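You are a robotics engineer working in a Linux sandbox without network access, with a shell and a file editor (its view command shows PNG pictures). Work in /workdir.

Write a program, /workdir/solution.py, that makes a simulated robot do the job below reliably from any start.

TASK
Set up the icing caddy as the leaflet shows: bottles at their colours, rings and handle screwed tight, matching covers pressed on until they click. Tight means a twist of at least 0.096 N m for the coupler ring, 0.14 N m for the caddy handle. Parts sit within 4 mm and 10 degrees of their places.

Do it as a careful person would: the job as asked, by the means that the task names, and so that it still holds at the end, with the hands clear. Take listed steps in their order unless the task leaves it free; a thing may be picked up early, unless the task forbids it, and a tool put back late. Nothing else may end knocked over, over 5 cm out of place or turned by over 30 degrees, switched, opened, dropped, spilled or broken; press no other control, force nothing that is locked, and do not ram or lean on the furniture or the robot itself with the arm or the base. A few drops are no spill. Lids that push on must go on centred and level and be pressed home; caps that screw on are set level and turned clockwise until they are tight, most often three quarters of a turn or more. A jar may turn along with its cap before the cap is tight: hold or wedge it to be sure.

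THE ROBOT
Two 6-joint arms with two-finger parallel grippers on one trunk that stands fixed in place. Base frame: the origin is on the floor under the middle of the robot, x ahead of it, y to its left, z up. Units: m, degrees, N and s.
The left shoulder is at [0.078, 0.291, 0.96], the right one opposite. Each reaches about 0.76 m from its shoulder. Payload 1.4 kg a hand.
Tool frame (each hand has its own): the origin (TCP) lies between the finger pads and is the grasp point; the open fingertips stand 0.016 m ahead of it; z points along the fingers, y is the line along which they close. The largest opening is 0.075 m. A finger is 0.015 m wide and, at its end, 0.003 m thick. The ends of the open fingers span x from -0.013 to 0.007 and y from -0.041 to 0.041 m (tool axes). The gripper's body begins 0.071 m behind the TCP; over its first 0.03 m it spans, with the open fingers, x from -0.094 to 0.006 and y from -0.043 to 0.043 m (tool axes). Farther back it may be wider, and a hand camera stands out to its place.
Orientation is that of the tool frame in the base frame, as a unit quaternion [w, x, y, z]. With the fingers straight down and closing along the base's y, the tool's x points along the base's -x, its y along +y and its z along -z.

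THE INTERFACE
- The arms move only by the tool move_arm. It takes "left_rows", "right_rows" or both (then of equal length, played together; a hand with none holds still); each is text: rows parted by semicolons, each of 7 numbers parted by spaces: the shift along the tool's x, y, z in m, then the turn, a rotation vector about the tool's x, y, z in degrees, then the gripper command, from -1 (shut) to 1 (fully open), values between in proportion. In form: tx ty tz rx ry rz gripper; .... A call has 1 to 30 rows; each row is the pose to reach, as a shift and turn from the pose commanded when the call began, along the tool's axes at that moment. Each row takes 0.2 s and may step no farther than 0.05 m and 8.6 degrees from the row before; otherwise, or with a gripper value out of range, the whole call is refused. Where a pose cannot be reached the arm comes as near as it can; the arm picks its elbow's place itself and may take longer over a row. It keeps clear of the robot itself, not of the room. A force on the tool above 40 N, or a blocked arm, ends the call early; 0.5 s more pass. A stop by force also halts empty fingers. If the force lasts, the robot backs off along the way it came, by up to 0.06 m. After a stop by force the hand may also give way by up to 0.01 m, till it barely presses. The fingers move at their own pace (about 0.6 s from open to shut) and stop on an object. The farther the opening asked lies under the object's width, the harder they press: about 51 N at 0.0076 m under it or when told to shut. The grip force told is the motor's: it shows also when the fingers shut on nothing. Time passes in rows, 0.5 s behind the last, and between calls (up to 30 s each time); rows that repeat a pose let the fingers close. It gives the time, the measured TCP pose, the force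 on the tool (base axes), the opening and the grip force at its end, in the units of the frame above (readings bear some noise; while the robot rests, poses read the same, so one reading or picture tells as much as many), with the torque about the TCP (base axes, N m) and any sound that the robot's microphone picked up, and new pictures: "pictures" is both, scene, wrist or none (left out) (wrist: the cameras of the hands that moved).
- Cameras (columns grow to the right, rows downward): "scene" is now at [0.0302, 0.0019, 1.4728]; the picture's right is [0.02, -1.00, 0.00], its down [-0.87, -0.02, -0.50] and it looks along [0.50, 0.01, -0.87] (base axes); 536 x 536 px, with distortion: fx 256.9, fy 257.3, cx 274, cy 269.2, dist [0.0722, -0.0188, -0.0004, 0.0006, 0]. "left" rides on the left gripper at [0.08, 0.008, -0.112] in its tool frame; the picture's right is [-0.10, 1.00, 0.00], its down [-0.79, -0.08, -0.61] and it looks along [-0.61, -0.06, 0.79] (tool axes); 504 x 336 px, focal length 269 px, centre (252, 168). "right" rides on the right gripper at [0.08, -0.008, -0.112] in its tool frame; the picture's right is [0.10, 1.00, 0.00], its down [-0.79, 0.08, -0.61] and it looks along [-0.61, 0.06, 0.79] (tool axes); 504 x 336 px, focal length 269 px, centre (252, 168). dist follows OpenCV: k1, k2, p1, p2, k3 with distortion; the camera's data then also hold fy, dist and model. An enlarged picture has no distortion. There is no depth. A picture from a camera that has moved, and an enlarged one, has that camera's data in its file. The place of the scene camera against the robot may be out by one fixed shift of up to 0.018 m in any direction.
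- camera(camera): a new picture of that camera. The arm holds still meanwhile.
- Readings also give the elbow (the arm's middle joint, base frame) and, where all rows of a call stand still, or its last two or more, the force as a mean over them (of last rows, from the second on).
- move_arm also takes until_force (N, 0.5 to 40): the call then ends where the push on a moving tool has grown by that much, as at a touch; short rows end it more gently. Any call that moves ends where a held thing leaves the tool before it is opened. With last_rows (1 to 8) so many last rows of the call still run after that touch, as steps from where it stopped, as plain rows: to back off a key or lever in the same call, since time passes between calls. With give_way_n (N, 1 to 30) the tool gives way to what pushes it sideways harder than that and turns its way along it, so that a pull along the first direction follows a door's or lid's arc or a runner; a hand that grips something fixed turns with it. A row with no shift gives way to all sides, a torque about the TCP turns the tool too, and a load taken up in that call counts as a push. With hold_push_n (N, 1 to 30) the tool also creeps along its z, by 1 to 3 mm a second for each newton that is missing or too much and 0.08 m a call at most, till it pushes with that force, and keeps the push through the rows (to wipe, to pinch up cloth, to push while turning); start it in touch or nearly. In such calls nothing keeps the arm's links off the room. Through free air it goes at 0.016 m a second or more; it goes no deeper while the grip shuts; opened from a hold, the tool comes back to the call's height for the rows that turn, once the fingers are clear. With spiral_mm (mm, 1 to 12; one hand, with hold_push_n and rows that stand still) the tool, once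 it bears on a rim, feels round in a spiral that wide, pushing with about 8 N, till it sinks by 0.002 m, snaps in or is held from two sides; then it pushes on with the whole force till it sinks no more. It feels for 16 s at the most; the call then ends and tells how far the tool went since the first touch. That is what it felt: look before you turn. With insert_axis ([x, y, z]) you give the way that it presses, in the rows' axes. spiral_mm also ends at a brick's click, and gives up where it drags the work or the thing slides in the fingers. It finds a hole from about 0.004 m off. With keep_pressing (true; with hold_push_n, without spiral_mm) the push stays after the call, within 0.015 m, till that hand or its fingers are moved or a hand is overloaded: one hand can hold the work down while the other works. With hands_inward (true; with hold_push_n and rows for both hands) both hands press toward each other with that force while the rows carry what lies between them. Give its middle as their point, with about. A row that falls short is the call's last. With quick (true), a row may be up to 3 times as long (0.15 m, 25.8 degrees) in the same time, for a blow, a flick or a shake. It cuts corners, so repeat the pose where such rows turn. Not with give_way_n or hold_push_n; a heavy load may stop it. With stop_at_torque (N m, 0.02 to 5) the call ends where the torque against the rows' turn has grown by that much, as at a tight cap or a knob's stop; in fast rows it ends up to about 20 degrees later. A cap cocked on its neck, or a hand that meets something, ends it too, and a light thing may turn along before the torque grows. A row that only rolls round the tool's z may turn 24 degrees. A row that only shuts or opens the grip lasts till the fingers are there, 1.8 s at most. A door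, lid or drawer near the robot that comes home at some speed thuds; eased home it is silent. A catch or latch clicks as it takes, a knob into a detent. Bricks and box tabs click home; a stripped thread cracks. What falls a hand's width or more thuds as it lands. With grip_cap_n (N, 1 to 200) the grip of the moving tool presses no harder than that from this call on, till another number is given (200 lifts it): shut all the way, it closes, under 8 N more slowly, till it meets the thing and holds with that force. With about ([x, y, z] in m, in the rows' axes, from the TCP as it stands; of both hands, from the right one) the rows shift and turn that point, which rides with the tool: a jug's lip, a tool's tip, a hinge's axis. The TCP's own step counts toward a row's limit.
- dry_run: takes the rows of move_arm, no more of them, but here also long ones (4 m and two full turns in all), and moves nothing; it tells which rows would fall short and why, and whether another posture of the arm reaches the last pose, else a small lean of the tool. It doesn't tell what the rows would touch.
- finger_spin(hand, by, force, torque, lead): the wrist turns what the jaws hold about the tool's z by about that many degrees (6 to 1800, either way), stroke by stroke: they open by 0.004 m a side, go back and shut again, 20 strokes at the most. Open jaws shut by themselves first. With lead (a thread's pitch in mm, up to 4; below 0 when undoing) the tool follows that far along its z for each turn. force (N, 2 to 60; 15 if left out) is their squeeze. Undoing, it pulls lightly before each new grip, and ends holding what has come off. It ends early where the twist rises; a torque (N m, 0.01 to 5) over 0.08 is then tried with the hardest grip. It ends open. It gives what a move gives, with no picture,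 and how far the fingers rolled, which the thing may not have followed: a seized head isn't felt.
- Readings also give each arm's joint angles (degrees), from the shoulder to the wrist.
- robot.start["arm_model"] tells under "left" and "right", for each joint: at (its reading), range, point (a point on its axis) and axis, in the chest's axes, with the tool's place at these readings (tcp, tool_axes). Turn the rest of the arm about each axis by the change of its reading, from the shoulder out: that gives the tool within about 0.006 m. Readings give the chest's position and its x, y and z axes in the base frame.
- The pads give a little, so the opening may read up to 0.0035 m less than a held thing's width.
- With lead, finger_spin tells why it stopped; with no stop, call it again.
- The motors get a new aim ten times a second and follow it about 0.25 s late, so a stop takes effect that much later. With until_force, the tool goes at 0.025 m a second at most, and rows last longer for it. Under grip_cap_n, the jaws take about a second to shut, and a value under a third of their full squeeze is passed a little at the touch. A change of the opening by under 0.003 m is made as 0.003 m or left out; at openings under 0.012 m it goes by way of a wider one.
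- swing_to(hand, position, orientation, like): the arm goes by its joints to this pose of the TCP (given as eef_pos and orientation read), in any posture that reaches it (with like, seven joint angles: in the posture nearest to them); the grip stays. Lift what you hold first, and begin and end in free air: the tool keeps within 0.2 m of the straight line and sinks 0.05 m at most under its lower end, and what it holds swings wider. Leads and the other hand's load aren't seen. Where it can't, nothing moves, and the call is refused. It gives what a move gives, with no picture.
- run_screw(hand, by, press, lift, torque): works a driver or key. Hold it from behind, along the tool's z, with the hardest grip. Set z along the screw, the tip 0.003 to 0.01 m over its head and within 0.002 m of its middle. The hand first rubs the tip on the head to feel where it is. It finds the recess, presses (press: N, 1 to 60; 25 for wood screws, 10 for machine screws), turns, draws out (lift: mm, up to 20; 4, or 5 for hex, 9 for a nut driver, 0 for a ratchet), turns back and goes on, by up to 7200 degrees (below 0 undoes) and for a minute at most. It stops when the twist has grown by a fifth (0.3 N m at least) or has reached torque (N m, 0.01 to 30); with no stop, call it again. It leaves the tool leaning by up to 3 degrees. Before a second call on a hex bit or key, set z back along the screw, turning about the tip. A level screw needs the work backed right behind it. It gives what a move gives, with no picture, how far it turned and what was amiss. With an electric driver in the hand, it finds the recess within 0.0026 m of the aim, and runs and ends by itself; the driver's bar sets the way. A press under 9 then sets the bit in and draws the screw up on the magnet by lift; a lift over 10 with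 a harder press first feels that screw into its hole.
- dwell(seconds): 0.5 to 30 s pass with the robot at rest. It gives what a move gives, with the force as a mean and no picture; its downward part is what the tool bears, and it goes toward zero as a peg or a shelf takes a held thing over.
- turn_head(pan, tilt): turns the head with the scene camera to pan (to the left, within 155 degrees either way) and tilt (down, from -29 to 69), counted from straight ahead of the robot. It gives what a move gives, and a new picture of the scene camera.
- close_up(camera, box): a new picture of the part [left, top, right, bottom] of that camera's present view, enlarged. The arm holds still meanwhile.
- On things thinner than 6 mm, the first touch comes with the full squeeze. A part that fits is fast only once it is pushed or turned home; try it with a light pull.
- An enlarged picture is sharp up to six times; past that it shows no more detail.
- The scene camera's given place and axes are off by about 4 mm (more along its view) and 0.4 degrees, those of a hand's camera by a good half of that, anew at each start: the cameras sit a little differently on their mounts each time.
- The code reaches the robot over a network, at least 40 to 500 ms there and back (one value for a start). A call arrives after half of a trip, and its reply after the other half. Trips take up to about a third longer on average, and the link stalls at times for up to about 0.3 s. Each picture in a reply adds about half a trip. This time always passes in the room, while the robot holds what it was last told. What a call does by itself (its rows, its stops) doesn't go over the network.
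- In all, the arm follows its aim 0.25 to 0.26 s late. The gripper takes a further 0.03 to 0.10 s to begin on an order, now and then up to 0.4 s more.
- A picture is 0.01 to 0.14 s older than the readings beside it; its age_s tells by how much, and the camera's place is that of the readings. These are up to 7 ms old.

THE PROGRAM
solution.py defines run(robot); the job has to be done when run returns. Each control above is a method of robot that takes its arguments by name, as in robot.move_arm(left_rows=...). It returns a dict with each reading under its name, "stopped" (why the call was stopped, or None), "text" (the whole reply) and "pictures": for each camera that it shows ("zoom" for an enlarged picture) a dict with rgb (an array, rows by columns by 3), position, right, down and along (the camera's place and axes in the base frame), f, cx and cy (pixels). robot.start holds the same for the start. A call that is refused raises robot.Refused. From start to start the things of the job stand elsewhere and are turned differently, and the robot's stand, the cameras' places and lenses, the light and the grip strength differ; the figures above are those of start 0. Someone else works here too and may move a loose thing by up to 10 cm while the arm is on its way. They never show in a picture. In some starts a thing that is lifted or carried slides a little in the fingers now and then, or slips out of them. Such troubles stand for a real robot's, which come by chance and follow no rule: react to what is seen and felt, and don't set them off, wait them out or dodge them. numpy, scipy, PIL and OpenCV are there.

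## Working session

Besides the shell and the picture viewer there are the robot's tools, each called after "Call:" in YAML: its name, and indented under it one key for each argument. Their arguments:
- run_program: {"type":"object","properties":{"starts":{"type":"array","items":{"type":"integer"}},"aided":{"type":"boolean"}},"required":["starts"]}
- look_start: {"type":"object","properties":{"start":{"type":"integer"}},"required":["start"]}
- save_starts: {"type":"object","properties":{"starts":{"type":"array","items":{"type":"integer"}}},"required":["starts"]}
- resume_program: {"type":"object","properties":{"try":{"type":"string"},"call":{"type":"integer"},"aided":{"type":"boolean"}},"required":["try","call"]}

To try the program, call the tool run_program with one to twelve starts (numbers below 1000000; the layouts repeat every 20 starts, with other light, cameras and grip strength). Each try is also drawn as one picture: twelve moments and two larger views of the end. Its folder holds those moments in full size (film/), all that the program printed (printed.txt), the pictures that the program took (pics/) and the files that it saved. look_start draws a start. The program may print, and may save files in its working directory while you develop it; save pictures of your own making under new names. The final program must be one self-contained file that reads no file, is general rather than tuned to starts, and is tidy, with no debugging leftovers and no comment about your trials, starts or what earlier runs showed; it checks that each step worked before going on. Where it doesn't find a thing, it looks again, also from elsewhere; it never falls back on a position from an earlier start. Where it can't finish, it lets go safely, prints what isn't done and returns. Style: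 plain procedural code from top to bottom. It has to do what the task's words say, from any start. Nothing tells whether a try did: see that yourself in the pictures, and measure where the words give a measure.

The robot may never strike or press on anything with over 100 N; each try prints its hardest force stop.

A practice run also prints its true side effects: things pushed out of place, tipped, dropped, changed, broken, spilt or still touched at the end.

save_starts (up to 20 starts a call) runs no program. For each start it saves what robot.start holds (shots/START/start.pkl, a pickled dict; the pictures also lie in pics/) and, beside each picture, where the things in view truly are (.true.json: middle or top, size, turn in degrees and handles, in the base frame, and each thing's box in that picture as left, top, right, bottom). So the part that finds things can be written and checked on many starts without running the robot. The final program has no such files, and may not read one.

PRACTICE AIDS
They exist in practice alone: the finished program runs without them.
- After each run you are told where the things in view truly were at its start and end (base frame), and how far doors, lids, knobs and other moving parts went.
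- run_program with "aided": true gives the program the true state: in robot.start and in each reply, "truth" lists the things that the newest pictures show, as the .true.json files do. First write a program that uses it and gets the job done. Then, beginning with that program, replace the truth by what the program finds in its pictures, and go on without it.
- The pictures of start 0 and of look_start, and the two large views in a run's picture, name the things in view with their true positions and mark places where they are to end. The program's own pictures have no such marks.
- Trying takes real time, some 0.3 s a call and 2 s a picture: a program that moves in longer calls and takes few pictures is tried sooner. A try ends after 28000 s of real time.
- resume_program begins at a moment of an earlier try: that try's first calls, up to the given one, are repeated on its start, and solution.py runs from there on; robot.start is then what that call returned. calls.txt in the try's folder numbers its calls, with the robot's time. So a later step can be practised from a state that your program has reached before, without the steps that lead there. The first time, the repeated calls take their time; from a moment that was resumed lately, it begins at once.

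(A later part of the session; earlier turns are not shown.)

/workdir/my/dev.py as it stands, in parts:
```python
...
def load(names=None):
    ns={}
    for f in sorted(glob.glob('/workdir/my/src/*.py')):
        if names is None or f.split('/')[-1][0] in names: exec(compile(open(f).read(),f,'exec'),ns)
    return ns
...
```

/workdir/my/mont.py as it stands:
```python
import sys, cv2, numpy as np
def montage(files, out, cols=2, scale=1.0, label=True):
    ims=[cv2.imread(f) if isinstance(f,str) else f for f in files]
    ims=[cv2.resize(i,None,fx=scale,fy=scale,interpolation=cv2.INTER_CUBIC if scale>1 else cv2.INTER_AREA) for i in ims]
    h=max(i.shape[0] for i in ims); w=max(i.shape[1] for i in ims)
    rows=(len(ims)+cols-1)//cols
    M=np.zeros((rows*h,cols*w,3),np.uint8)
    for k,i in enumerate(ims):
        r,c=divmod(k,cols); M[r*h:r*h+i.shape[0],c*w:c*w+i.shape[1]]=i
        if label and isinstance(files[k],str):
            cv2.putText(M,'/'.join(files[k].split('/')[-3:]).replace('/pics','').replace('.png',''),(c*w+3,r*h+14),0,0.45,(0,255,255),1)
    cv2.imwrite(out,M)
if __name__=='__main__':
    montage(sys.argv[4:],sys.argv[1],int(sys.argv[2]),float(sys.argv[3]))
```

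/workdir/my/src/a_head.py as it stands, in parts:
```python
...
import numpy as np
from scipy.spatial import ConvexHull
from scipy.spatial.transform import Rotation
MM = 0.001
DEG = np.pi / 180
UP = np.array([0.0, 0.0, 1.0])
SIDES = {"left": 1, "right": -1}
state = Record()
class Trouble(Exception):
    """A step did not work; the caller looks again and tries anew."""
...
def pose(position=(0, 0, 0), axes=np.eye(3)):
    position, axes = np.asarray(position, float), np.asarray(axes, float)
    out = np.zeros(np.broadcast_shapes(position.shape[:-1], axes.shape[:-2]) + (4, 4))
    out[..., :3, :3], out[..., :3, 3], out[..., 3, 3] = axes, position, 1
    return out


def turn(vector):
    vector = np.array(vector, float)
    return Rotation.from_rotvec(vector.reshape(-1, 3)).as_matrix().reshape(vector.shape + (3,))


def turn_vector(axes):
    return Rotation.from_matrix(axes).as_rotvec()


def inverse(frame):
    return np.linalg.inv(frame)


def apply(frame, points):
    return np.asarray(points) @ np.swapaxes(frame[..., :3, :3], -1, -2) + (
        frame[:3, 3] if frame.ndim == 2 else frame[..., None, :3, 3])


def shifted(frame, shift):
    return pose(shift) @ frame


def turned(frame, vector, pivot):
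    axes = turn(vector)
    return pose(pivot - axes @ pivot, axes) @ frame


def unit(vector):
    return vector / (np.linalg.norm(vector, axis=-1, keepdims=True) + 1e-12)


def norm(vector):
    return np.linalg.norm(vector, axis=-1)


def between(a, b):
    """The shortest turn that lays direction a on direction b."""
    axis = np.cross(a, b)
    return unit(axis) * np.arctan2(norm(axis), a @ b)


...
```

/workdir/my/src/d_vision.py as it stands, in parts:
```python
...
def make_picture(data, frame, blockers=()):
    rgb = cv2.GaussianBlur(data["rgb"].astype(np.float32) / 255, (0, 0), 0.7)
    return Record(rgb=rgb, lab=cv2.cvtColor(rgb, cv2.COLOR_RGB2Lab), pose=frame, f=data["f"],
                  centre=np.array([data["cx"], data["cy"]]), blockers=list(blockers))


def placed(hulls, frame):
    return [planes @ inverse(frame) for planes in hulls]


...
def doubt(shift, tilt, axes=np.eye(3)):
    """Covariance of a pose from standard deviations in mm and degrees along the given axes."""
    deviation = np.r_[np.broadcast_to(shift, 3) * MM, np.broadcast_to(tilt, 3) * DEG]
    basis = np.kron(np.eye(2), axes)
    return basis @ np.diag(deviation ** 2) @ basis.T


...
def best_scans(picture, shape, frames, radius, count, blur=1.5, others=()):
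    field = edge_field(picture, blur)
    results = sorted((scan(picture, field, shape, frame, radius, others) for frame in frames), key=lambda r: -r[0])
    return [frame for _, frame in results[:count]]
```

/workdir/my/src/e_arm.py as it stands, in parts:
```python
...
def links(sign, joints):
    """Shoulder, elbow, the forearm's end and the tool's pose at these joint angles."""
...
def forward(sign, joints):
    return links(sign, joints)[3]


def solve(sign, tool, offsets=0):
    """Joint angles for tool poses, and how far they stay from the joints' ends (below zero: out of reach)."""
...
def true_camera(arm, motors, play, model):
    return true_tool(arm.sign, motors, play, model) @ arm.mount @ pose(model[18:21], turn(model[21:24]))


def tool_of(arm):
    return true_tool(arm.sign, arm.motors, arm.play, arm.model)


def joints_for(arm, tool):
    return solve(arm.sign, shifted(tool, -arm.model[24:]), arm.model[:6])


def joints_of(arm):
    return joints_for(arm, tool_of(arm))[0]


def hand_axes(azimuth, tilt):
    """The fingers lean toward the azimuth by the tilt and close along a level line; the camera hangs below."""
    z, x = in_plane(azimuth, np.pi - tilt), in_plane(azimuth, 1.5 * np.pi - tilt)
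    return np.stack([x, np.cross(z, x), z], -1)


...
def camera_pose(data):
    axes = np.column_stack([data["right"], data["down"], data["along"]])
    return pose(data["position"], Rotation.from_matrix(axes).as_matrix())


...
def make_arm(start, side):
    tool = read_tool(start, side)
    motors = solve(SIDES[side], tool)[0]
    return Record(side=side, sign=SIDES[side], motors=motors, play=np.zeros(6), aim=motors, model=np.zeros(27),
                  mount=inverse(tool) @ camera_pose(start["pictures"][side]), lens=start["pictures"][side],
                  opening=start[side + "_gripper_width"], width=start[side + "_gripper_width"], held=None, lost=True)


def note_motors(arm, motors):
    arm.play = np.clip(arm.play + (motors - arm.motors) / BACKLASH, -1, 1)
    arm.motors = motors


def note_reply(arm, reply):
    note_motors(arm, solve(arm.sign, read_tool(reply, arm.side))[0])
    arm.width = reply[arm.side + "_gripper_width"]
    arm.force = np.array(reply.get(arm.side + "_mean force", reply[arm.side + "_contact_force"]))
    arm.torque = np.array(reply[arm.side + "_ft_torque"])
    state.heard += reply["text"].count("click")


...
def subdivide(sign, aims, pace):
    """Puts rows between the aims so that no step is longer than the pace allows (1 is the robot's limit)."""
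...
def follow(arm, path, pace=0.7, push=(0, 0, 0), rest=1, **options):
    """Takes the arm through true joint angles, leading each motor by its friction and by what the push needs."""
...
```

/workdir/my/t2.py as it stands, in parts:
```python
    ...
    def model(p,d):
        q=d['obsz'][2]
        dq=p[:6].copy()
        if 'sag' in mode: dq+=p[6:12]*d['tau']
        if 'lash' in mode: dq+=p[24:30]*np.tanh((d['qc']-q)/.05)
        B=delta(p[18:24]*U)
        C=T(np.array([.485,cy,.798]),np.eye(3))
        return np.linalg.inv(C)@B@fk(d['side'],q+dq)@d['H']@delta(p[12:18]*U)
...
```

View /workdir/my/a.png

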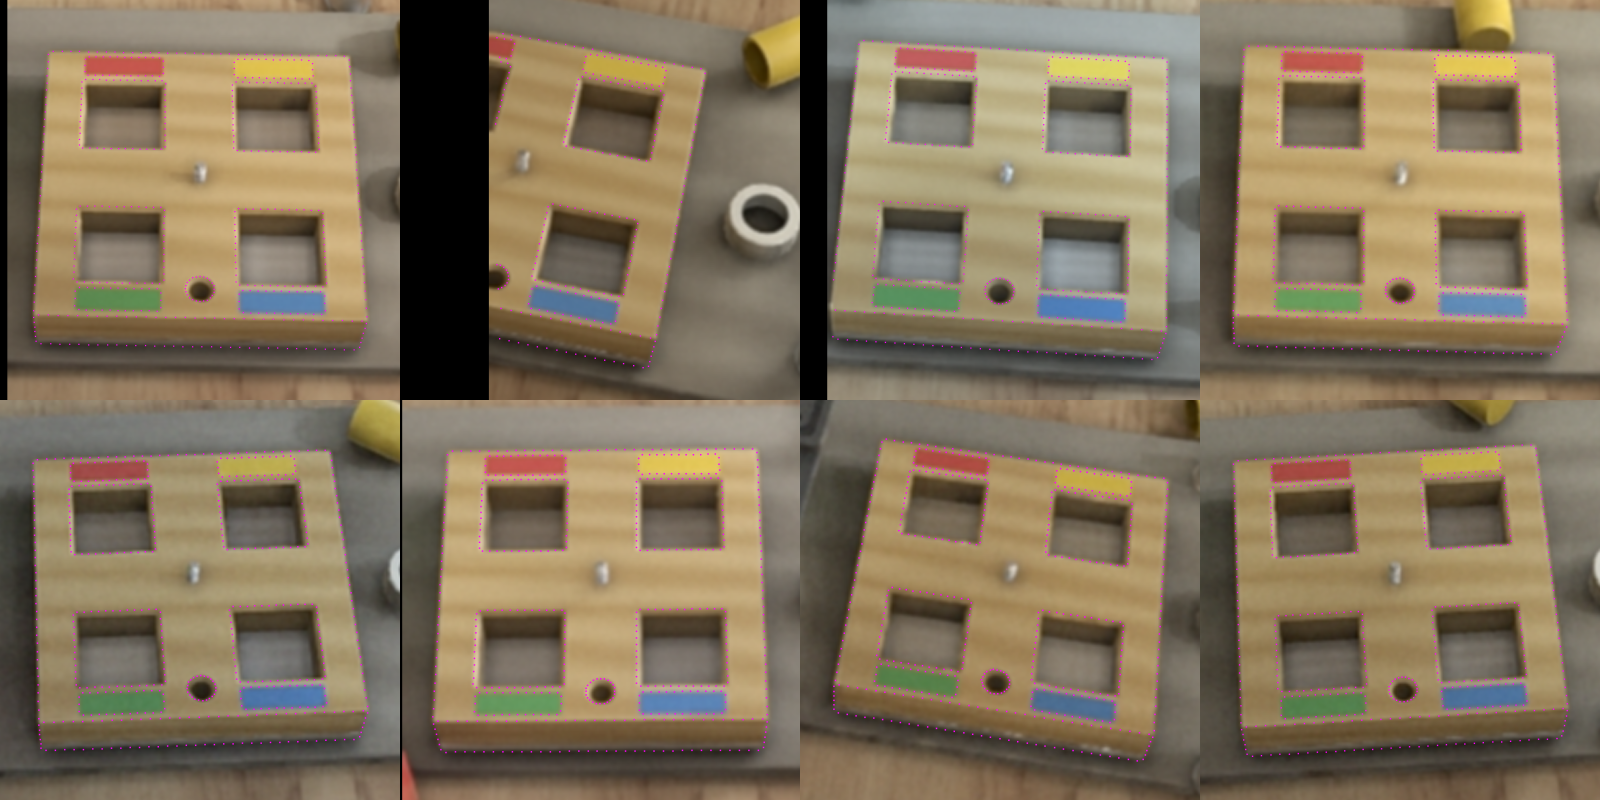

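```bash
cd /workdir && cat > my/src/f_room.py <<'EOF'
# ---------------------------------------------------------------- clearance and routes

PARKED = np.array([-20, -15, 75, 70, 90, 0]) * DEG
FINGER_SKIN, PALM_SKIN = (np.vstack([piece.skin for piece in pieces]) for pieces in (FINGER, PALM))
FAR = 30 * MM


def thing(kind, shape, frame, colour=None):
    return Record(kind=kind, shape=shape, pose=frame, colour=colour, place=None)


def everything(*but):
    """All things that stand still, but for the given ones."""
    held = [arm.held for arm in state.arms]
    return [one for one in state.fixtures + state.parts if not any(one is other for other in held + list(but))]


def gaps(points, things, floor=True):
    """How far each point (poses by points by 3) stays from the table and the things, up to FAR."""
    out = np.minimum(points[..., 2] - state.table, FAR) if floor else np.full(points.shape[:2], FAR)
    low, high = points.min(1) - FAR, points.max(1) + FAR
    for one in things:
        corners = apply(one.pose, one.shape.corners)
        first, last = corners.min(0), corners.max(0)
        rows = np.flatnonzero(((low < last) & (high > first)).all(1))
        row, column = np.nonzero((abs(points[rows] - (first + last) / 2) < (last - first) / 2 + FAR).all(2))
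        near = rows[row], column
        for planes in placed(one.shape.hulls, one.pose):
            out[near] = np.minimum(out[near], (points[near] @ planes[:, :3].T + planes[:, 3]).max(1))
    return out


def finger_frames(opening):
    return [pose((0, side * opening / 2, 0), np.diag([1, side, 1])) for side in (1, -1)]


def hand_skin(opening):
    return np.vstack([apply(frame, FINGER_SKIN) for frame in finger_frames(opening)] + [PALM_SKIN])


def hand_hulls(arm):
    tool = tool_of(arm)
    fingers = [placed([piece.planes for piece in FINGER], tool @ frame) for frame in finger_frames(arm.width)]
    return fingers[0] + fingers[1] + placed([piece.planes for piece in PALM], tool)


def hand_room(tools, opening, things, floor=True):
    """The hand's clearance at each tool pose; its far parts count as a little thicker than they are."""
    skin = hand_skin(opening)
    return np.concatenate([(gaps(apply(tools[k:k + 200], skin), things, floor) - 0.02 * norm(skin)).min(1)
                           for k in range(0, len(tools), 200)] + [np.zeros(0)])


def arm_room(arm, joints, things):
    """The clearance of the forearm's end from the things, and of the hand from the upper arm."""
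    shoulder, elbow, end, tool = links(arm.sign, joints)
    under = end[:, None] + np.array([[0, 0, -45], [30, 0, -35], [-30, 0, -35], [0, 30, -35], [0, -30, -35]]) * MM
    hand = apply(tool, np.array([CAMERA_PLACE, [0, 0, 0]]))
    way = unit(elbow - shoulder)[:, None]
    share = np.clip(((hand - shoulder[:, None]) * way).sum(2, keepdims=True), -0.1, UPPER_ARM)
    apart = norm(hand - shoulder[:, None] - share * way).min(1)
    return np.minimum(gaps(under + arm.model[24:], things).min(1) - 10 * MM, apart - 0.085)


def room_at(arm, joints, things):
    tools = shifted(forward(arm.sign, joints), arm.model[24:])
    room = np.minimum(hand_room(tools, arm.width, things), arm_room(arm, joints, things))
    if arm.held:
        room = np.minimum(room, gaps(apply(tools @ arm.grip, arm.held.shape.skin), things).min(1))
    return room


def route(arm, goal):
    """Joint waypoints to the goal that keep clear of everything, by the shortest of many detours."""
    start, things = joints_of(arm), everything()
    random = np.random.default_rng(0)
    detours = [[]]
    for share in np.linspace(0.05, 1, 12):
        for high in (PARKED, PARKED + np.array([0, 0, -10, -40, 0, 0]) * DEG):
            first, second = (end + share * (high - end) * [0, 1, 1, 1, 0.3, 0.3] for end in (start, goal))
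            detours += [[first], [second], [(first + second) / 2], [first, second]]
    detours += [[via + random.normal(0, 6 * DEG, 6) for via in vias] for vias in detours[1:] * 2]
    paths = sorted((np.array([start, *vias, goal]) for vias in detours), key=lambda p: norm(np.diff(p, axis=0)).sum())
    end_room = room_at(arm, np.array([start, goal]), things)
    end_tips = forward(arm.sign, np.array([start, goal]))[:, :3, 3]
    best, best_slack = None, -8 * MM
    for path in paths:
        if (path[1:-1] < JOINT_RANGE[0] + 8 * DEG).any() or (path[1:-1] > JOINT_RANGE[1] - 8 * DEG).any():
            continue
        joints = subdivide(arm.sign, path, 0.3)
        away = norm(forward(arm.sign, joints)[:, None, :3, 3] - end_tips)
        wanted = np.minimum((end_room - 1 * MM + 0.15 * away).min(1), 20 * MM)
        slack = (room_at(arm, joints, things) - wanted).min()
        if slack > best_slack:
            best, best_slack = path[1:], slack
        if slack >= 0:
            break
    if best is None:
        raise Trouble("no free way for the arm")
    return best


def anchor(arm):
    """After a stop the robot's aim is not known exactly; a swing to a known pose makes it so again."""
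    tool = forward(arm.sign, arm.aim)
    x, y, z, w = Rotation.from_matrix(tool[:3, :3]).as_quat()
    try:
        note_reply(arm, state.robot.swing_to(hand=arm.side, position=tool[:3, 3].tolist(), orientation=[w, x, y, z]))
        arm.lost = False
    except state.robot.Refused:
        pass


def travel(arm, goal):
    if not follow(arm, route(arm, goal)):
        raise Trouble("the arm was stopped on its way")
    if arm.lost:
        anchor(arm)


def park(arm):
    if abs(joints_of(arm) - PARKED).max() > 8 * DEG:
        travel(arm, PARKED)


EOF
cat > my/src/g_look.py <<'EOF'
# ---------------------------------------------------------------- looking, and learning the arms' errors

def zoom_box(lens, frame, point, half):
    """The part of a camera's view that holds a ball round the point."""
    local = apply(inverse(frame), point)
    size = np.array(lens["rgb"].shape[1::-1])
    centre = local[:2] / local[2] * lens["f"] + [lens["cx"], lens["cy"]]
    reach = np.clip(half * lens["f"] * norm(local) / local[2] ** 2, size.min() / 12, size.min() / 2) * size / size.min()
    centre = np.clip(centre, reach, size - reach)
    return [int(value) for value in np.r_[centre - reach, centre + reach]]


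def head_look(point, half):
    box = zoom_box(state.head, state.head_error @ camera_pose(state.head), point, half)
    data = state.robot.close_up(camera="scene", box=box)["pictures"]["zoom"]
    return make_picture(data, state.head_error @ camera_pose(data), sum(map(hand_hulls, state.arms), []))


def hand_look(arm, point, half):
    box = zoom_box(arm.lens, true_camera(arm, arm.motors, arm.play, arm.model), point, half)
    data = state.robot.close_up(camera=arm.side, box=box)["pictures"]["zoom"]
    note_motors(arm, solve(arm.sign, camera_pose(data) @ inverse(arm.mount))[0])
    return make_picture(data, true_camera(arm, arm.motors, arm.play, arm.model), hand_hulls(arm)[:9])


def hulls_of(things):
    return sum((placed(one.shape.hulls, one.pose) for one in things), [])


def level(frame):
    return pose(frame[:3, 3], turn(between(frame[:3, 2], UP)) @ frame[:3, :3])


def find_caddy():
    """Finds the caddy with the head camera, and sets that camera's pose right by it."""
    for pan in (0, 15, -15):
        state.head = state.robot.turn_head(pan=pan, tilt=55)["pictures"]["scene"]
        state.head_error = np.eye(4)
        wide = head_look(np.array([0.5, 0.5 * np.tan(pan * DEG), 0.8]), 0.3)
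        frames = [pose((x, y, 0.8), turn(UP * yaw * DEG)) for x in np.arange(0.3, 0.75, 0.1)
                  for y in np.arange(-0.3, 0.35, 0.1) for yaw in range(-32, 33, 4)]
        fits = [fit([wide], CADDY, frame, doubt(20, 1)) for frame in best_scans(wide, CADDY, frames, 0.06, 4, 2)]
        found = max(fits, key=lambda one: one.support)
        found = fit([head_look(found.pivot, 0.12)], CADDY, found.pose, doubt(10, 1))
        if found.support > 0.5:
            state.caddy = thing("caddy", CADDY, level(found.pose))
            state.head_error = state.caddy.pose @ inverse(found.pose)
            state.table = found.pose[2, 3] - CADDY_HEIGHT - TRAY_HEIGHT
            state.fixtures.append(state.caddy)
            return
    raise Trouble("the caddy was not found")


def calibration_views(arm, count):
    """Joint angles, as unlike as may be, from which the hand camera sees the whole caddy."""
    random = np.random.default_rng(1)
    target, size = state.caddy.pose[:3, 3], 4000
    axes = hand_axes(random.uniform(-100, 100, size) * DEG, random.uniform(-15, 45, size) * DEG)
    axes = axes @ turn(UP * random.uniform(-45, 45, (size, 1)) * DEG)
    sight = unit(np.column_stack([random.uniform(-0.35, 0.35, size), random.uniform(-0.25, 0.0, size), np.ones(size)]))
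    cameras = pose(axes=axes) @ arm.mount
    cameras[:, :3, 3] = target - (cameras[:, :3, :3] @ sight[..., None])[..., 0] * random.uniform(0.25, 0.36, (size, 1))
    tools = cameras @ inverse(arm.mount)
    joints, margin = joints_for(arm, tools)
    steep = unit(cameras[:, :3, 3] - target)[:, 2] > 0.6
    joints = joints[(margin > 10 * DEG) & steep & (tools[:, 2, 3] > target[2] + 0.17)]
    joints = joints[room_at(arm, joints, everything()) > 20 * MM]
    chosen = [joints[norm(joints - np.median(joints, axis=0)).argmin()]]
    while len(chosen) < count:
        chosen.append(joints[norm((joints[:, None] - np.array(chosen)) * [2, 1.5, 1.5, 1, 1, 1]).min(1).argmax()])
    return chosen


def learn(arm):
    """Fits the arm's error model to all its sightings of the caddy."""
    motors, play, seen, expected, weights = (np.array(column) for column in zip(*arm.sightings))

    def misfit(scaled):
        error = expected[:, 0] @ inverse(true_camera(arm, motors, play, scaled * MODEL_DOUBT)) @ expected[:, 1]
        change = np.column_stack([(error - seen)[:, :3, 3], turn_vector(error[:, :3, :3] @ seen[:, :3, :3].mT)])
        return np.r_[(weights @ change[..., None]).ravel(), scaled]

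    arm.model = least_squares(misfit, arm.model / MODEL_DOUBT, loss="soft_l1", f_scale=2, diff_step=None).x * MODEL_DOUBT


def sight_caddy(arm):
    caddy = state.caddy.pose
    picture = hand_look(arm, caddy[:3, 3], 0.12 if arm.sightings else 0.16)
    eye, look = picture.pose[:3, 3], unit(caddy[:3, 3] - picture.pose[:3, 3])
    frames = [turned(caddy, look * roll * DEG, eye) for roll in range(-8, 9, 2)]
    others = hulls_of(state.parts)
    fits = [fit([picture], CADDY, frame, doubt(20, 5), 6 * MM, others, frame[:3, 3])
            for frame in best_scans(picture, CADDY, frames, 0.05, 2, 4) + [caddy]]
    found = max(fits, key=lambda one: one.support)
    if found.support > 0.45 and found.count > 120:
        weights = inverse(np.linalg.cholesky(found.doubt + doubt(0.3, 0.05)))
        arm.sightings.append((arm.motors, arm.play, found.pose, [picture.pose, caddy], weights))
        learn(arm)


def calibrate(arm):
    arm.sightings = []
    views = calibration_views(arm, 16)
    while views and len(arm.sightings) < 10:
        nearest = norm(np.array(views[:10 - len(arm.sightings)]) - joints_of(arm)).argmin() if arm.sightings else 0
        travel(arm, views.pop(nearest))
        sight_caddy(arm)
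    park(arm)
    if len(arm.sightings) < 6:
        raise Trouble(f"the {arm.side} hand's camera does not find the caddy")


EOF
sed -i 's/^from scipy.spatial import ConvexHull/from scipy.optimize import least_squares\nfrom scipy.spatial import ConvexHull/' my/src/a_head.py
cat > my/dbg.py <<'EOF'

# ======== development only
import pickle, time, traceback
np.set_printoptions(precision=2, suppress=True, linewidth=200)
class Logged:
    def __init__(s, robot):
        s.r = robot; s.start = robot.start; s.Refused = robot.Refused; s.log = [('start', {}, s.strip(robot.start))]; s.truth = robot.start.get('truth'); s.last = robot.start; s.waited = 0
    def strip(s, r):
        r = dict(r)
        if 'pictures' in r: r['pictures'] = {k: {**v, 'rgb': cv2.imencode('.png', v['rgb'])[1]} for k, v in r['pictures'].items()}
        return r
    def __getattr__(s, name):
        def call(**k):
            t = time.time()
            try: r = getattr(s.r, name)(**k)
            except s.Refused as e:
                s.log.append((name, k, {'refused': str(e)})); print('REFUSED', name, e); raise
            s.waited += time.time() - t
            s.log.append((name, k, s.strip(r)))
            if 't' in r: s.last = r
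            if r.get('truth') is not None: s.truth = r['truth']
            if r.get('stopped') or any('out of reach' in key for key in r): print(f'  [{len(s.log)-1}] STOP', r.get('stopped'), [key for key in r if 'reach' in key])
            for key in r:
                if 'sound' in key or 'micro' in key or 'heard' in key: print(f'  [{len(s.log)-1}]', key, r[key])
            return r
        return call
def say(*a): print(f'[{len(state.robot.log)-1}]', *a)
_run = run
def run(robot):
    logged = robot if hasattr(robot, 'replay') else Logged(robot); t = time.time()
    try: _run(logged)
    except Exception: print(traceback.format_exc()[-1500:])
    finally:
        print('real time', round(time.time() - t), 'robot', round(logged.waited), 'calls', len(logged.log), 'sim', logged.last['t'])
        if logged is not robot: pickle.dump(logged.log, open('log.pkl', 'wb'))
EOF
cat > my/x1.py <<'EOF'
def run(robot):
    state.robot, state.heard, state.parts, state.table = robot, 0, [], 0.76
    state.arms = [make_arm(robot.start, side) for side in SIDES]
    state.fixtures = [thing("stand", box(200, 500, -300, 0, spacing=0.1), pose((-0.035, 0, 0.9)))]
    for arm in state.arms:
        arm.lost = False
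        park(arm)
    find_caddy()
    c = state.caddy.pose[:3, 3]
    for x in (-0.12, 0.16):
        for y in (-0.27, 0, 0.27):
            head_look(np.array([c[0] + x, c[1] + y, 0.79]), 0.2)
    head_look(np.array([0.8, c[1], 0.88]), 0.3)
    if CAL:
      for arm in state.arms:
        say('before', (arm.aim - arm.motors) / DEG)
        anchor(arm)
        say('after', (arm.aim - arm.motors) / DEG, arm.lost)
        calibrate(arm)
        say(len(arm.sightings), arm.model[:18] / DEG, arm.model[18:21] / MM, arm.model[21:24] / DEG, arm.model[24:] / MM)
CAL = True
EOF
cat > my/build.sh <<'EOF'
#!/bin/bash
# build.sh            -> final program; build.sh dbg -> with logging; build.sh x1 -> experiment my/x1.py with logging
cd /workdir
if [ -z "$1" ]; then cat my/src/*.py > solution.py
elif [ "$1" = dbg ]; then cat my/src/*.py my/dbg.py > solution.py
else cat my/src/*.py my/$1.py my/dbg.py > solution.py; fi
python3 -m pyflakes solution.py 2>/dev/null | head; python3 -c "import ast;ast.parse(open('/workdir/solution.py').read())"; wc -l solution.py
EOF
chmod +x my/build.sh; my/build.sh x1; cat > my/t.py <<'EOF'
from dev import *
globals().update(load('abcdefg'))
s=pickle.load(open('shots/3/start.pkl','rb'))
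state.arms=[make_arm(s,side) for side in SIDES]; state.parts=[]; state.table=.754
state.fixtures = [thing("stand", box(200, 500, -300, 0, spacing=0.1), pose((-0.035, 0, 0.9)))]
state.caddy=thing('caddy',CADDY,pose((.475,-.12,.798))); state.fixtures.append(state.caddy)
for arm in state.arms:
    t=time.time(); print(route(arm,PARKED)/DEG, forward(arm.sign,PARKED)[:3,3]); v=np.array(calibration_views(arm,10)); print(np.c_[v/DEG,forward(arm.sign,v)[:,:3,3]].round(2),time.time()-t)
EOF
python3 my/t.py
```

```text
840 solution.py
[[-20. -15.  75.  70.  90.   0.]] [0.3322 0.3991 1.2013]
numpy/_core/fromnumeric.py:3860: RuntimeWarning: Mean of empty slice.
  return _methods._mean(a, axis=axis, dtype=dtype,
numpy/_core/_methods.py:136: RuntimeWarning: invalid value encountered in divide
  ret = um.true_divide(
Traceback (most recent call last):
  File "/workdir/my/t.py", line 8, in <module>
    t=time.time(); print(route(arm,PARKED)/DEG, forward(arm.sign,PARKED)[:3,3]); v=np.array(calibration_views(arm,10)); print(np.c_[v/DEG,forward(arm.sign,v)[:,:3,3]].round(2),time.time()-t)
                                                                                            ~~~~~~~~~~~~~~~~~^^^^^^^^
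  File "/workdir/my/src/g_look.py", line 68, in calibration_views
    chosen = [joints[norm(joints - np.median(joints, axis=0)).argmin()]]
                     ~~~~~~~~~~~~~~~~~~~~~~~~~~~~~~~~~~~~~~~~~~~~~~~^^
ValueError: attempt to get argmin of an empty sequence
```

```bash
cd /workdir && python3 - <<'EOF'
p='my/src/f_room.py'; s=open(p).read()
s=s.replace("np.array([[0, 0, -45], [30, 0, -35], [-30, 0, -35], [0, 30, -35], [0, -30, -35]])","np.array([[0, 0, -55], [35, 0, -40], [-35, 0, -40], [0, 35, -40], [0, -35, -40]])")
s=s.replace(".min(1) - 10 * MM, apart - 0.085)",".min(1), apart - 0.085)")
open(p,'w').write(s)
EOF
python3 my/t.py
```

```text
[[-20. -15.  75.  70.  90.   0.]] [0.3322 0.3991 1.2013]
[[ 38.85  28.27  72.99  51.53  87.03 -40.39   0.44   0.02   0.97]
 [ 45.44  34.41  61.53  67.02  88.35  19.78   0.36  -0.03   0.97]
 [ 38.85  28.27  72.99  51.53  87.03 -40.39   0.44   0.02   0.97]
 [ 38.85  28.27  72.99  51.53  87.03 -40.39   0.44   0.02   0.97]
 [ 38.85  28.27  72.99  51.53  87.03 -40.39   0.44   0.02   0.97]
 [ 38.85  28.27  72.99  51.53  87.03 -40.39   0.44   0.02   0.97]
 [ 38.85  28.27  72.99  51.53  87.03 -40.39   0.44   0.02   0.97]
 [ 38.85  28.27  72.99  51.53  87.03 -40.39   0.44   0.02   0.97]
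 [ 38.85  28.27  72.99  51.53  87.03 -40.39   0.44   0.02   0.97]
 [ 38.85  28.27  72.99  51.53  87.03 -40.39   0.44   0.02   0.97]] 0.01923823356628418
[[-20. -15.  75.  70.  90.   0.]] [ 0.3322 -0.3991  1.2013]
[[ 26.21  20.69  80.41  73.74  94.32   9.74   0.37  -0.15   0.98]
 [  7.85  41.73  49.54  76.86  73.82 -88.31   0.55  -0.23   0.97]
 [ 10.24  11.38  93.36  58.74  77.3  -77.39   0.44  -0.24   0.98]
 [  9.5   13.42  94.37  72.58  77.07  69.24   0.36  -0.17   0.97]
 [ 39.74  16.    87.93  73.83 111.7   69.15   0.34  -0.1    0.97]
 [  9.56  27.8   69.78  72.84  85.13 -39.8    0.46  -0.25   0.98]
 [ 24.38  22.64  76.39  77.21  81.59  71.89   0.37  -0.09   0.99]
 [ 16.25  10.43  95.25  62.8   86.76 -45.09   0.39  -0.23   0.97]
 [ 35.73  17.3   86.78  60.2   90.42  34.6    0.36  -0.06   0.97]
 [ 23.45  24.65  75.78  74.99  92.07  41.06   0.39  -0.13   0.97]] 0.023101091384887695
```

```bash
cd /workdir && python3 - <<'EOF'
p='my/src/g_look.py'; s=open(p).read()
a=s.index("    random = np.random.default_rng(1)"); b=s.index("    chosen = [joints[norm")
s=s[:a]+'''    low, high = np.array([[-15, -20, 45, -10, 50, -80], [75, 55, 125, 75, 130, 80]]) * DEG
    joints = np.random.default_rng(1).uniform(low, high, (40000, 6))
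    tools, target = forward(arm.sign, joints), state.caddy.pose[:3, 3]
    cameras = tools @ arm.mount
    x, y, z = apply(inverse(cameras), target[None])[:, 0].T
    in_view = (abs(x / z) < 0.4) & (abs(y / z + 0.18) < 0.18) & (abs(z - 0.32) < 0.1)
    from_above = unit(cameras[:, :3, 3] - target)[:, 2] > 0.5
    joints = joints[in_view & from_above & (tools[:, 2, 3] > target[2] + 0.17)]
    joints = joints[room_at(arm, joints, everything()) > 20 * MM]
'''+s[b:]
open(p,'w').write(s)
EOF
python3 my/t.py; my/build.sh x1
```

```text
[[-20. -15.  75.  70.  90.   0.]] [0.3322 0.3991 1.2013]
[[ 53.99  19.55  81.    61.13  93.26 -17.56   0.31  -0.01   0.98]
 [ 18.09  -0.67 118.36  35.59  56.75  59.95   0.33   0.08   0.98]
 [ 22.59   7.34 111.68   8.18  64.52 -70.2    0.49   0.08   1.  ]
 [ 32.55  33.73  54.68  69.79  57.18  67.     0.39  -0.05   1.06]
 [ 59.31  13.45  95.33  26.03  94.23  77.01   0.29  -0.14   1.02]
 [ 61.56  -3.61 124.11  10.87 128.74 -32.35   0.34   0.04   1.  ]
 [ 45.26  42.46  46.27  63.23  99.58 -74.42   0.49  -0.03   1.01]
 [ 63.46  38.6   53.75  72.21 112.82  58.86   0.3   -0.11   0.98]
 [ 17.86  11.99  92.08  45.48  72.97 -13.4    0.44   0.14   0.99]
 [ 28.13  34.58  55.91  71.82  66.86  -7.97   0.42   0.04   1.  ]] 0.10617589950561523
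[[-20. -15.  75.  70.  90.   0.]] [ 0.3322 -0.3991  1.2013]
[[ 21.56   3.27  95.33  66.62  93.72   4.47   0.35  -0.19   1.  ]
 [-11.52 -11.49 123.31  36.08  58.97 -79.23   0.4   -0.32   0.98]
 [ 34.95  41.62  56.76  74.41 116.52 -75.7    0.5   -0.13   0.98]
 [  4.32  40.39  64.06  72.13  55.6   73.55   0.49  -0.14   0.97]
 [ 65.27  11.49  89.79  62.26 118.17  62.49   0.26   0.02   0.99]
 [ 49.85 -16.27 117.68  58.94 117.65 -72.07   0.31  -0.18   1.03]
 [ -3.67  -8.5  120.5   47.73  59.59  77.87   0.36  -0.2    1.  ]
 [ -4.66  21.    73.07  67.23  75.54 -72.92   0.49  -0.33   1.01]
 [ 38.26 -17.85 124.96  31.21  98.81  69.73   0.32  -0.08   1.  ]
 [ -8.89  17.5   87.49  72.39  50.32  -1.32   0.39  -0.24   1.  ]] 0.09504389762878418
837 solution.py
```

Call:
run_program:
  starts: [1,18]
  aided: true

```text
start 1: the program crashed; ended at 16 s after 12 calls; force stops 0; side effects: none; picture: runs/010_start1/film.png
truly, at the start (base frame, m): red icing bottle middle [0.425, 0.18, 0.821], turned -90.0 degrees; icing tip middle [0.36, -0.034, 0.773], turned -61.0 degrees; yellow icing bottle middle [0.685, 0.203, 0.802], turned -10.0 degrees; icing tip middle [0.437, -0.245, 0.785], turned 68.0 degrees; green icing bottle middle [0.53, 0.18, 0.821], turned -90.0 degrees; icing tip middle [0.662, -0.021, 0.764], turned -93.0 degrees; blue icing bottle middle [0.425, 0.26, 0.821], turned -90.0 degrees; icing tip middle [0.36, -0.208, 0.773], turned -161.0 degrees; tip brush middle [0.53, 0.33, 0.82], turned -90.0 degrees; coupler ring middle [0.485, -0.1, 0.774], turned -90.0 degrees; red tip cover middle [0.555, -0.22, 0.786], turned -90.0 degrees; coupler ring middle [0.501, -0.16, 0.774], turned 54.0 degrees; yellow tip cover middle [0.619, -0.127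, 0.781], turned 0.0 degrees; coupler ring middle [0.485, -0.22, 0.774], turned -90.0 degrees; green tip cover middle [0.555, -0.28, 0.786], turned -90.0 degrees; coupler ring middle [0.485, -0.28, 0.774], turned -90.0 degrees
truly, at the end (base frame, m): red icing bottle middle [0.425, 0.18, 0.821], turned -90.0 degrees; icing tip middle [0.36, -0.034, 0.773], turned -61.0 degrees; yellow icing bottle middle [0.685, 0.203, 0.802], turned -10.0 degrees; icing tip middle [0.437, -0.245, 0.785], turned 68.0 degrees; green icing bottle middle [0.53, 0.18, 0.821], turned -90.0 degrees; icing tip middle [0.662, -0.021, 0.764], turned -93.0 degrees; blue icing bottle middle [0.425, 0.26, 0.821], turned -90.0 degrees; icing tip middle [0.36, -0.208, 0.773], turned -161.0 degrees; tip brush middle [0.53, 0.33, 0.82], turned -90.0 degrees; coupler ring middle [0.485, -0.1, 0.774], turned -90.0 degrees; red tip cover middle [0.555, -0.22, 0.786], turned -90.0 degrees; coupler ring middle [0.501, -0.16, 0.774], turned 54.0 degrees; yellow tip cover middle [0.619, -0.127, 0.781], turned 0.0 degrees; coupler ring middle [0.485, -0.22, 0.774], turned -90.0 degrees; green tip cover middle [0.555, -0.28, 0.786], turned -90.0 degrees; coupler ring middle [0.485, -0.28, 0.774], turned -90.0 degrees
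Traceback (most recent call last):
  File "solution.py", line 833, in run
    try: _run(logged)
         ~~~~^^^^^^^^
  File "solution.py", line 797, in run
    say('before', (arm.aim - arm.motors) / DEG)
    ~~~^^^^^^^^^^^^^^^^^^^^^^^^^^^^^^^^^^^^^^^^
  File "solution.py", line 829, in say
    def say(*a): print(f'[{len(state.robot.log)-1}]', *a)
                           ~~~^^^^^^^^^^^^^^^^^
TypeError: object of type 'function' has no len()

Traceback (most recent call last):
  File "solution.py", line 836, in run
    print('real time', round(time.time() - t), 'robot', round(logged.waited), 'calls', len(logged.log), 'sim', logged.last['t'])
                                                        ~~~~~^^^^^^^^^^^^^^^
TypeError: type function doesn't define __round__ method

start 18: the program crashed; ended at 19 s after 12 calls; force stops 0; side effects: none; picture: runs/010_start18/film.png
truly, at the start (base frame, m): red icing bottle middle [0.425, 0.03, 0.821], turned -90.0 degrees; icing tip middle [0.415, -0.25, 0.785], turned -90.0 degrees; yellow icing bottle middle [0.53, 0.11, 0.821], turned -90.0 degrees; icing tip middle [0.66, -0.236, 0.764], turned 71.0 degrees; green icing bottle middle [0.53, 0.03, 0.821], turned -90.0 degrees; icing tip middle [0.329, -0.293, 0.773], turned 177.0 degrees; blue icing bottle middle [0.31, 0.098, 0.809], turned -159.0 degrees; icing tip middle [0.641, -0.309, 0.773], turned 30.0 degrees; tip brush middle [0.53, 0.18, 0.82], turned -90.0 degrees; coupler ring middle [0.485, -0.25, 0.774], turned -90.0 degrees; red tip cover middle [0.552, -0.353, 0.781], turned -84.0 degrees; coupler ring middle [0.456, -0.313, 0.774], turned -48.0 degrees; yellow tip cover middle [0.597, -0.181, 0.781], turned 171.0 degrees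; coupler ring middle [0.485, -0.37, 0.774], turned -90.0 degrees; green tip cover middle [0.555, -0.43, 0.786], turned -90.0 degrees; coupler ring middle [0.485, -0.43, 0.774], turned -90.0 degrees
truly, at the end (base frame, m): red icing bottle middle [0.425, 0.03, 0.821], turned -90.0 degrees; icing tip middle [0.415, -0.25, 0.785], turned -90.0 degrees; yellow icing bottle middle [0.53, 0.11, 0.821], turned -90.0 degrees; icing tip middle [0.66, -0.236, 0.764], turned 71.0 degrees; green icing bottle middle [0.53, 0.03, 0.821], turned -90.0 degrees; icing tip middle [0.329, -0.293, 0.773], turned 177.0 degrees; blue icing bottle middle [0.31, 0.098, 0.809], turned -159.0 degrees; icing tip middle [0.641, -0.309, 0.773], turned 30.0 degrees; tip brush middle [0.53, 0.18, 0.82], turned -90.0 degrees; coupler ring middle [0.485, -0.25, 0.774], turned -90.0 degrees; red tip cover middle [0.552, -0.353, 0.781], turned -84.0 degrees; coupler ring middle [0.456, -0.313, 0.774], turned -48.0 degrees; yellow tip cover middle [0.597, -0.181, 0.781], turned 171.0 degrees; coupler ring middle [0.485, -0.37, 0.774], turned -90.0 degrees; green tip cover middle [0.555, -0.43, 0.786], turned -90.0 degrees; coupler ring middle [0.485, -0.43, 0.774], turned -90.0 degrees
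Traceback (most recent call last):
  File "solution.py", line 833, in run
    try: _run(logged)
         ~~~~^^^^^^^^
  File "solution.py", line 797, in run
    say('before', (arm.aim - arm.motors) / DEG)
    ~~~^^^^^^^^^^^^^^^^^^^^^^^^^^^^^^^^^^^^^^^^
  File "solution.py", line 829, in say
    def say(*a): print(f'[{len(state.robot.log)-1}]', *a)
                           ~~~^^^^^^^^^^^^^^^^^
TypeError: object of type 'function' has no len()

Traceback (most recent call last):
  File "solution.py", line 836, in run
    print('real time', round(time.time() - t), 'robot', round(logged.waited), 'calls', len(logged.log), 'sim', logged.last['t'])
                                                        ~~~~~^^^^^^^^^^^^^^^
TypeError: type function doesn't define __round__ method
```

```bash
cd /workdir && sed -i "s/robot if hasattr(robot, 'replay') else/robot if type(robot).__name__ == 'Replay' else/" my/dbg.py && my/build.sh x1
```

```text
837 solution.py
```

Call:
run_program:
  starts: [18]
  aided: true

```text
start 18: the program ran to its end; ended at 114 s after 56 calls; force stops 0; side effects: none; picture: runs/011_start18/film.png
truly, at the start (base frame, m): red icing bottle middle [0.425, 0.03, 0.821], turned -90.0 degrees; icing tip middle [0.415, -0.25, 0.785], turned -90.0 degrees; yellow icing bottle middle [0.53, 0.11, 0.821], turned -90.0 degrees; icing tip middle [0.66, -0.236, 0.764], turned 71.0 degrees; green icing bottle middle [0.53, 0.03, 0.821], turned -90.0 degrees; icing tip middle [0.329, -0.293, 0.773], turned 177.0 degrees; blue icing bottle middle [0.31, 0.098, 0.809], turned -159.0 degrees; icing tip middle [0.641, -0.309, 0.773], turned 30.0 degrees; tip brush middle [0.53, 0.18, 0.82], turned -90.0 degrees; coupler ring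 middle [0.485, -0.25, 0.774], turned -90.0 degrees; red tip cover middle [0.552, -0.353, 0.781], turned -84.0 degrees; coupler ring middle [0.456, -0.313, 0.774], turned -48.0 degrees; yellow tip cover middle [0.597, -0.181, 0.781], turned 171.0 degrees; coupler ring middle [0.485, -0.37, 0.774], turned -90.0 degrees; green tip cover middle [0.555, -0.43, 0.786], turned -90.0 degrees; coupler ring middle [0.485, -0.43, 0.774], turned -90.0 degrees
truly, at the end (base frame, m): red icing bottle middle [0.425, 0.03, 0.821], turned -90.0 degrees; icing tip middle [0.415, -0.25, 0.785], turned -90.0 degrees; yellow icing bottle middle [0.53, 0.11, 0.821], turned -90.0 degrees; icing tip middle [0.66, -0.236, 0.764], turned 71.0 degrees; green icing bottle middle [0.53, 0.03, 0.821], turned -90.0 degrees; icing tip middle [0.329, -0.293, 0.773], turned 177.0 degrees; blue icing bottle middle [0.31, 0.098, 0.809], turned -159.0 degrees; icing tip middle [0.641, -0.309, 0.773], turned 30.0 degrees; tip brush middle [0.53, 0.18, 0.82], turned -90.0 degrees; coupler ring middle [0.485, -0.25, 0.774], turned -90.0 degrees; red tip cover middle [0.552, -0.353, 0.781], turned -84.0 degrees; coupler ring middle [0.456, -0.313, 0.774], turned -48.0 degrees; yellow tip cover middle [0.597, -0.181, 0.781], turned 171.0 degrees; coupler ring middle [0.485, -0.37, 0.774], turned -90.0 degrees; green tip cover middle [0.555, -0.43, 0.786], turned -90.0 degrees; coupler ring middle [0.485, -0.43, 0.774], turned -90.0 degrees
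[12] before [-0.35  0.07 -1.12 -0.03 -0.39 -0.53]
[13] after [-0.11 -0.05 -0.46 -0.14 -0.27 -0.39] False
[34] 10 [ 0.49 -0.59  0.46  1.89  2.79  0.91  0.   -1.07 -0.07 -0.51 -0.55 -0.1   0.08 -0.03 -0.08 -0.02  0.    0.03] [ 0.94 -2.06  2.9 ] [0.  0.4 0.2] [13.27  4.77 11.25]
[34] before [ 0.15 -0.6  -0.08 -1.22  0.51  0.44]
[35] after [-0.17 -0.44  0.32 -0.83 -0.1  -0.06] False
[56] 10 [ 0.5  -0.87  0.48  2.51  1.96 -4.8   0.   -1.51  0.03  0.26  1.86 -1.43 -0.01  0.14 -0.05 -0.03 -0.05  0.02] [-0.61  1.2  -5.2 ] [-0.22 -0.22 -0.17] [18.14 12.18  7.15]
real time 113 robot 98 calls 57 sim 114.3
```

```bash
cd /workdir && ls runs/011_start18/pics | grep png | tr '\n' ' '; python3 my/mont.py my/a.png 4 0.75 $(ls runs/011_start18/pics/*zoom.png | head -12)
```

```text
000_left.png 000_right.png 000_scene.png 004_scene.png 005_zoom.png 006_zoom.png 008_zoom.png 009_zoom.png 010_zoom.png 011_zoom.png 012_zoom.png 013_zoom.png 014_zoom.png 018_zoom.png 020_zoom.png 023_zoom.png 025_zoom.png 028_zoom.png 030_zoom.png 033_zoom.png 036_zoom.png 038_zoom.png 041_zoom.png 046_zoom.png 049_zoom.png 051_zoom.png 054_zoom.png 056_zoom.png 059_zoom.png 061_zoom.png 064_zoom.png 066_zoom.png 069_zoom.png 
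```

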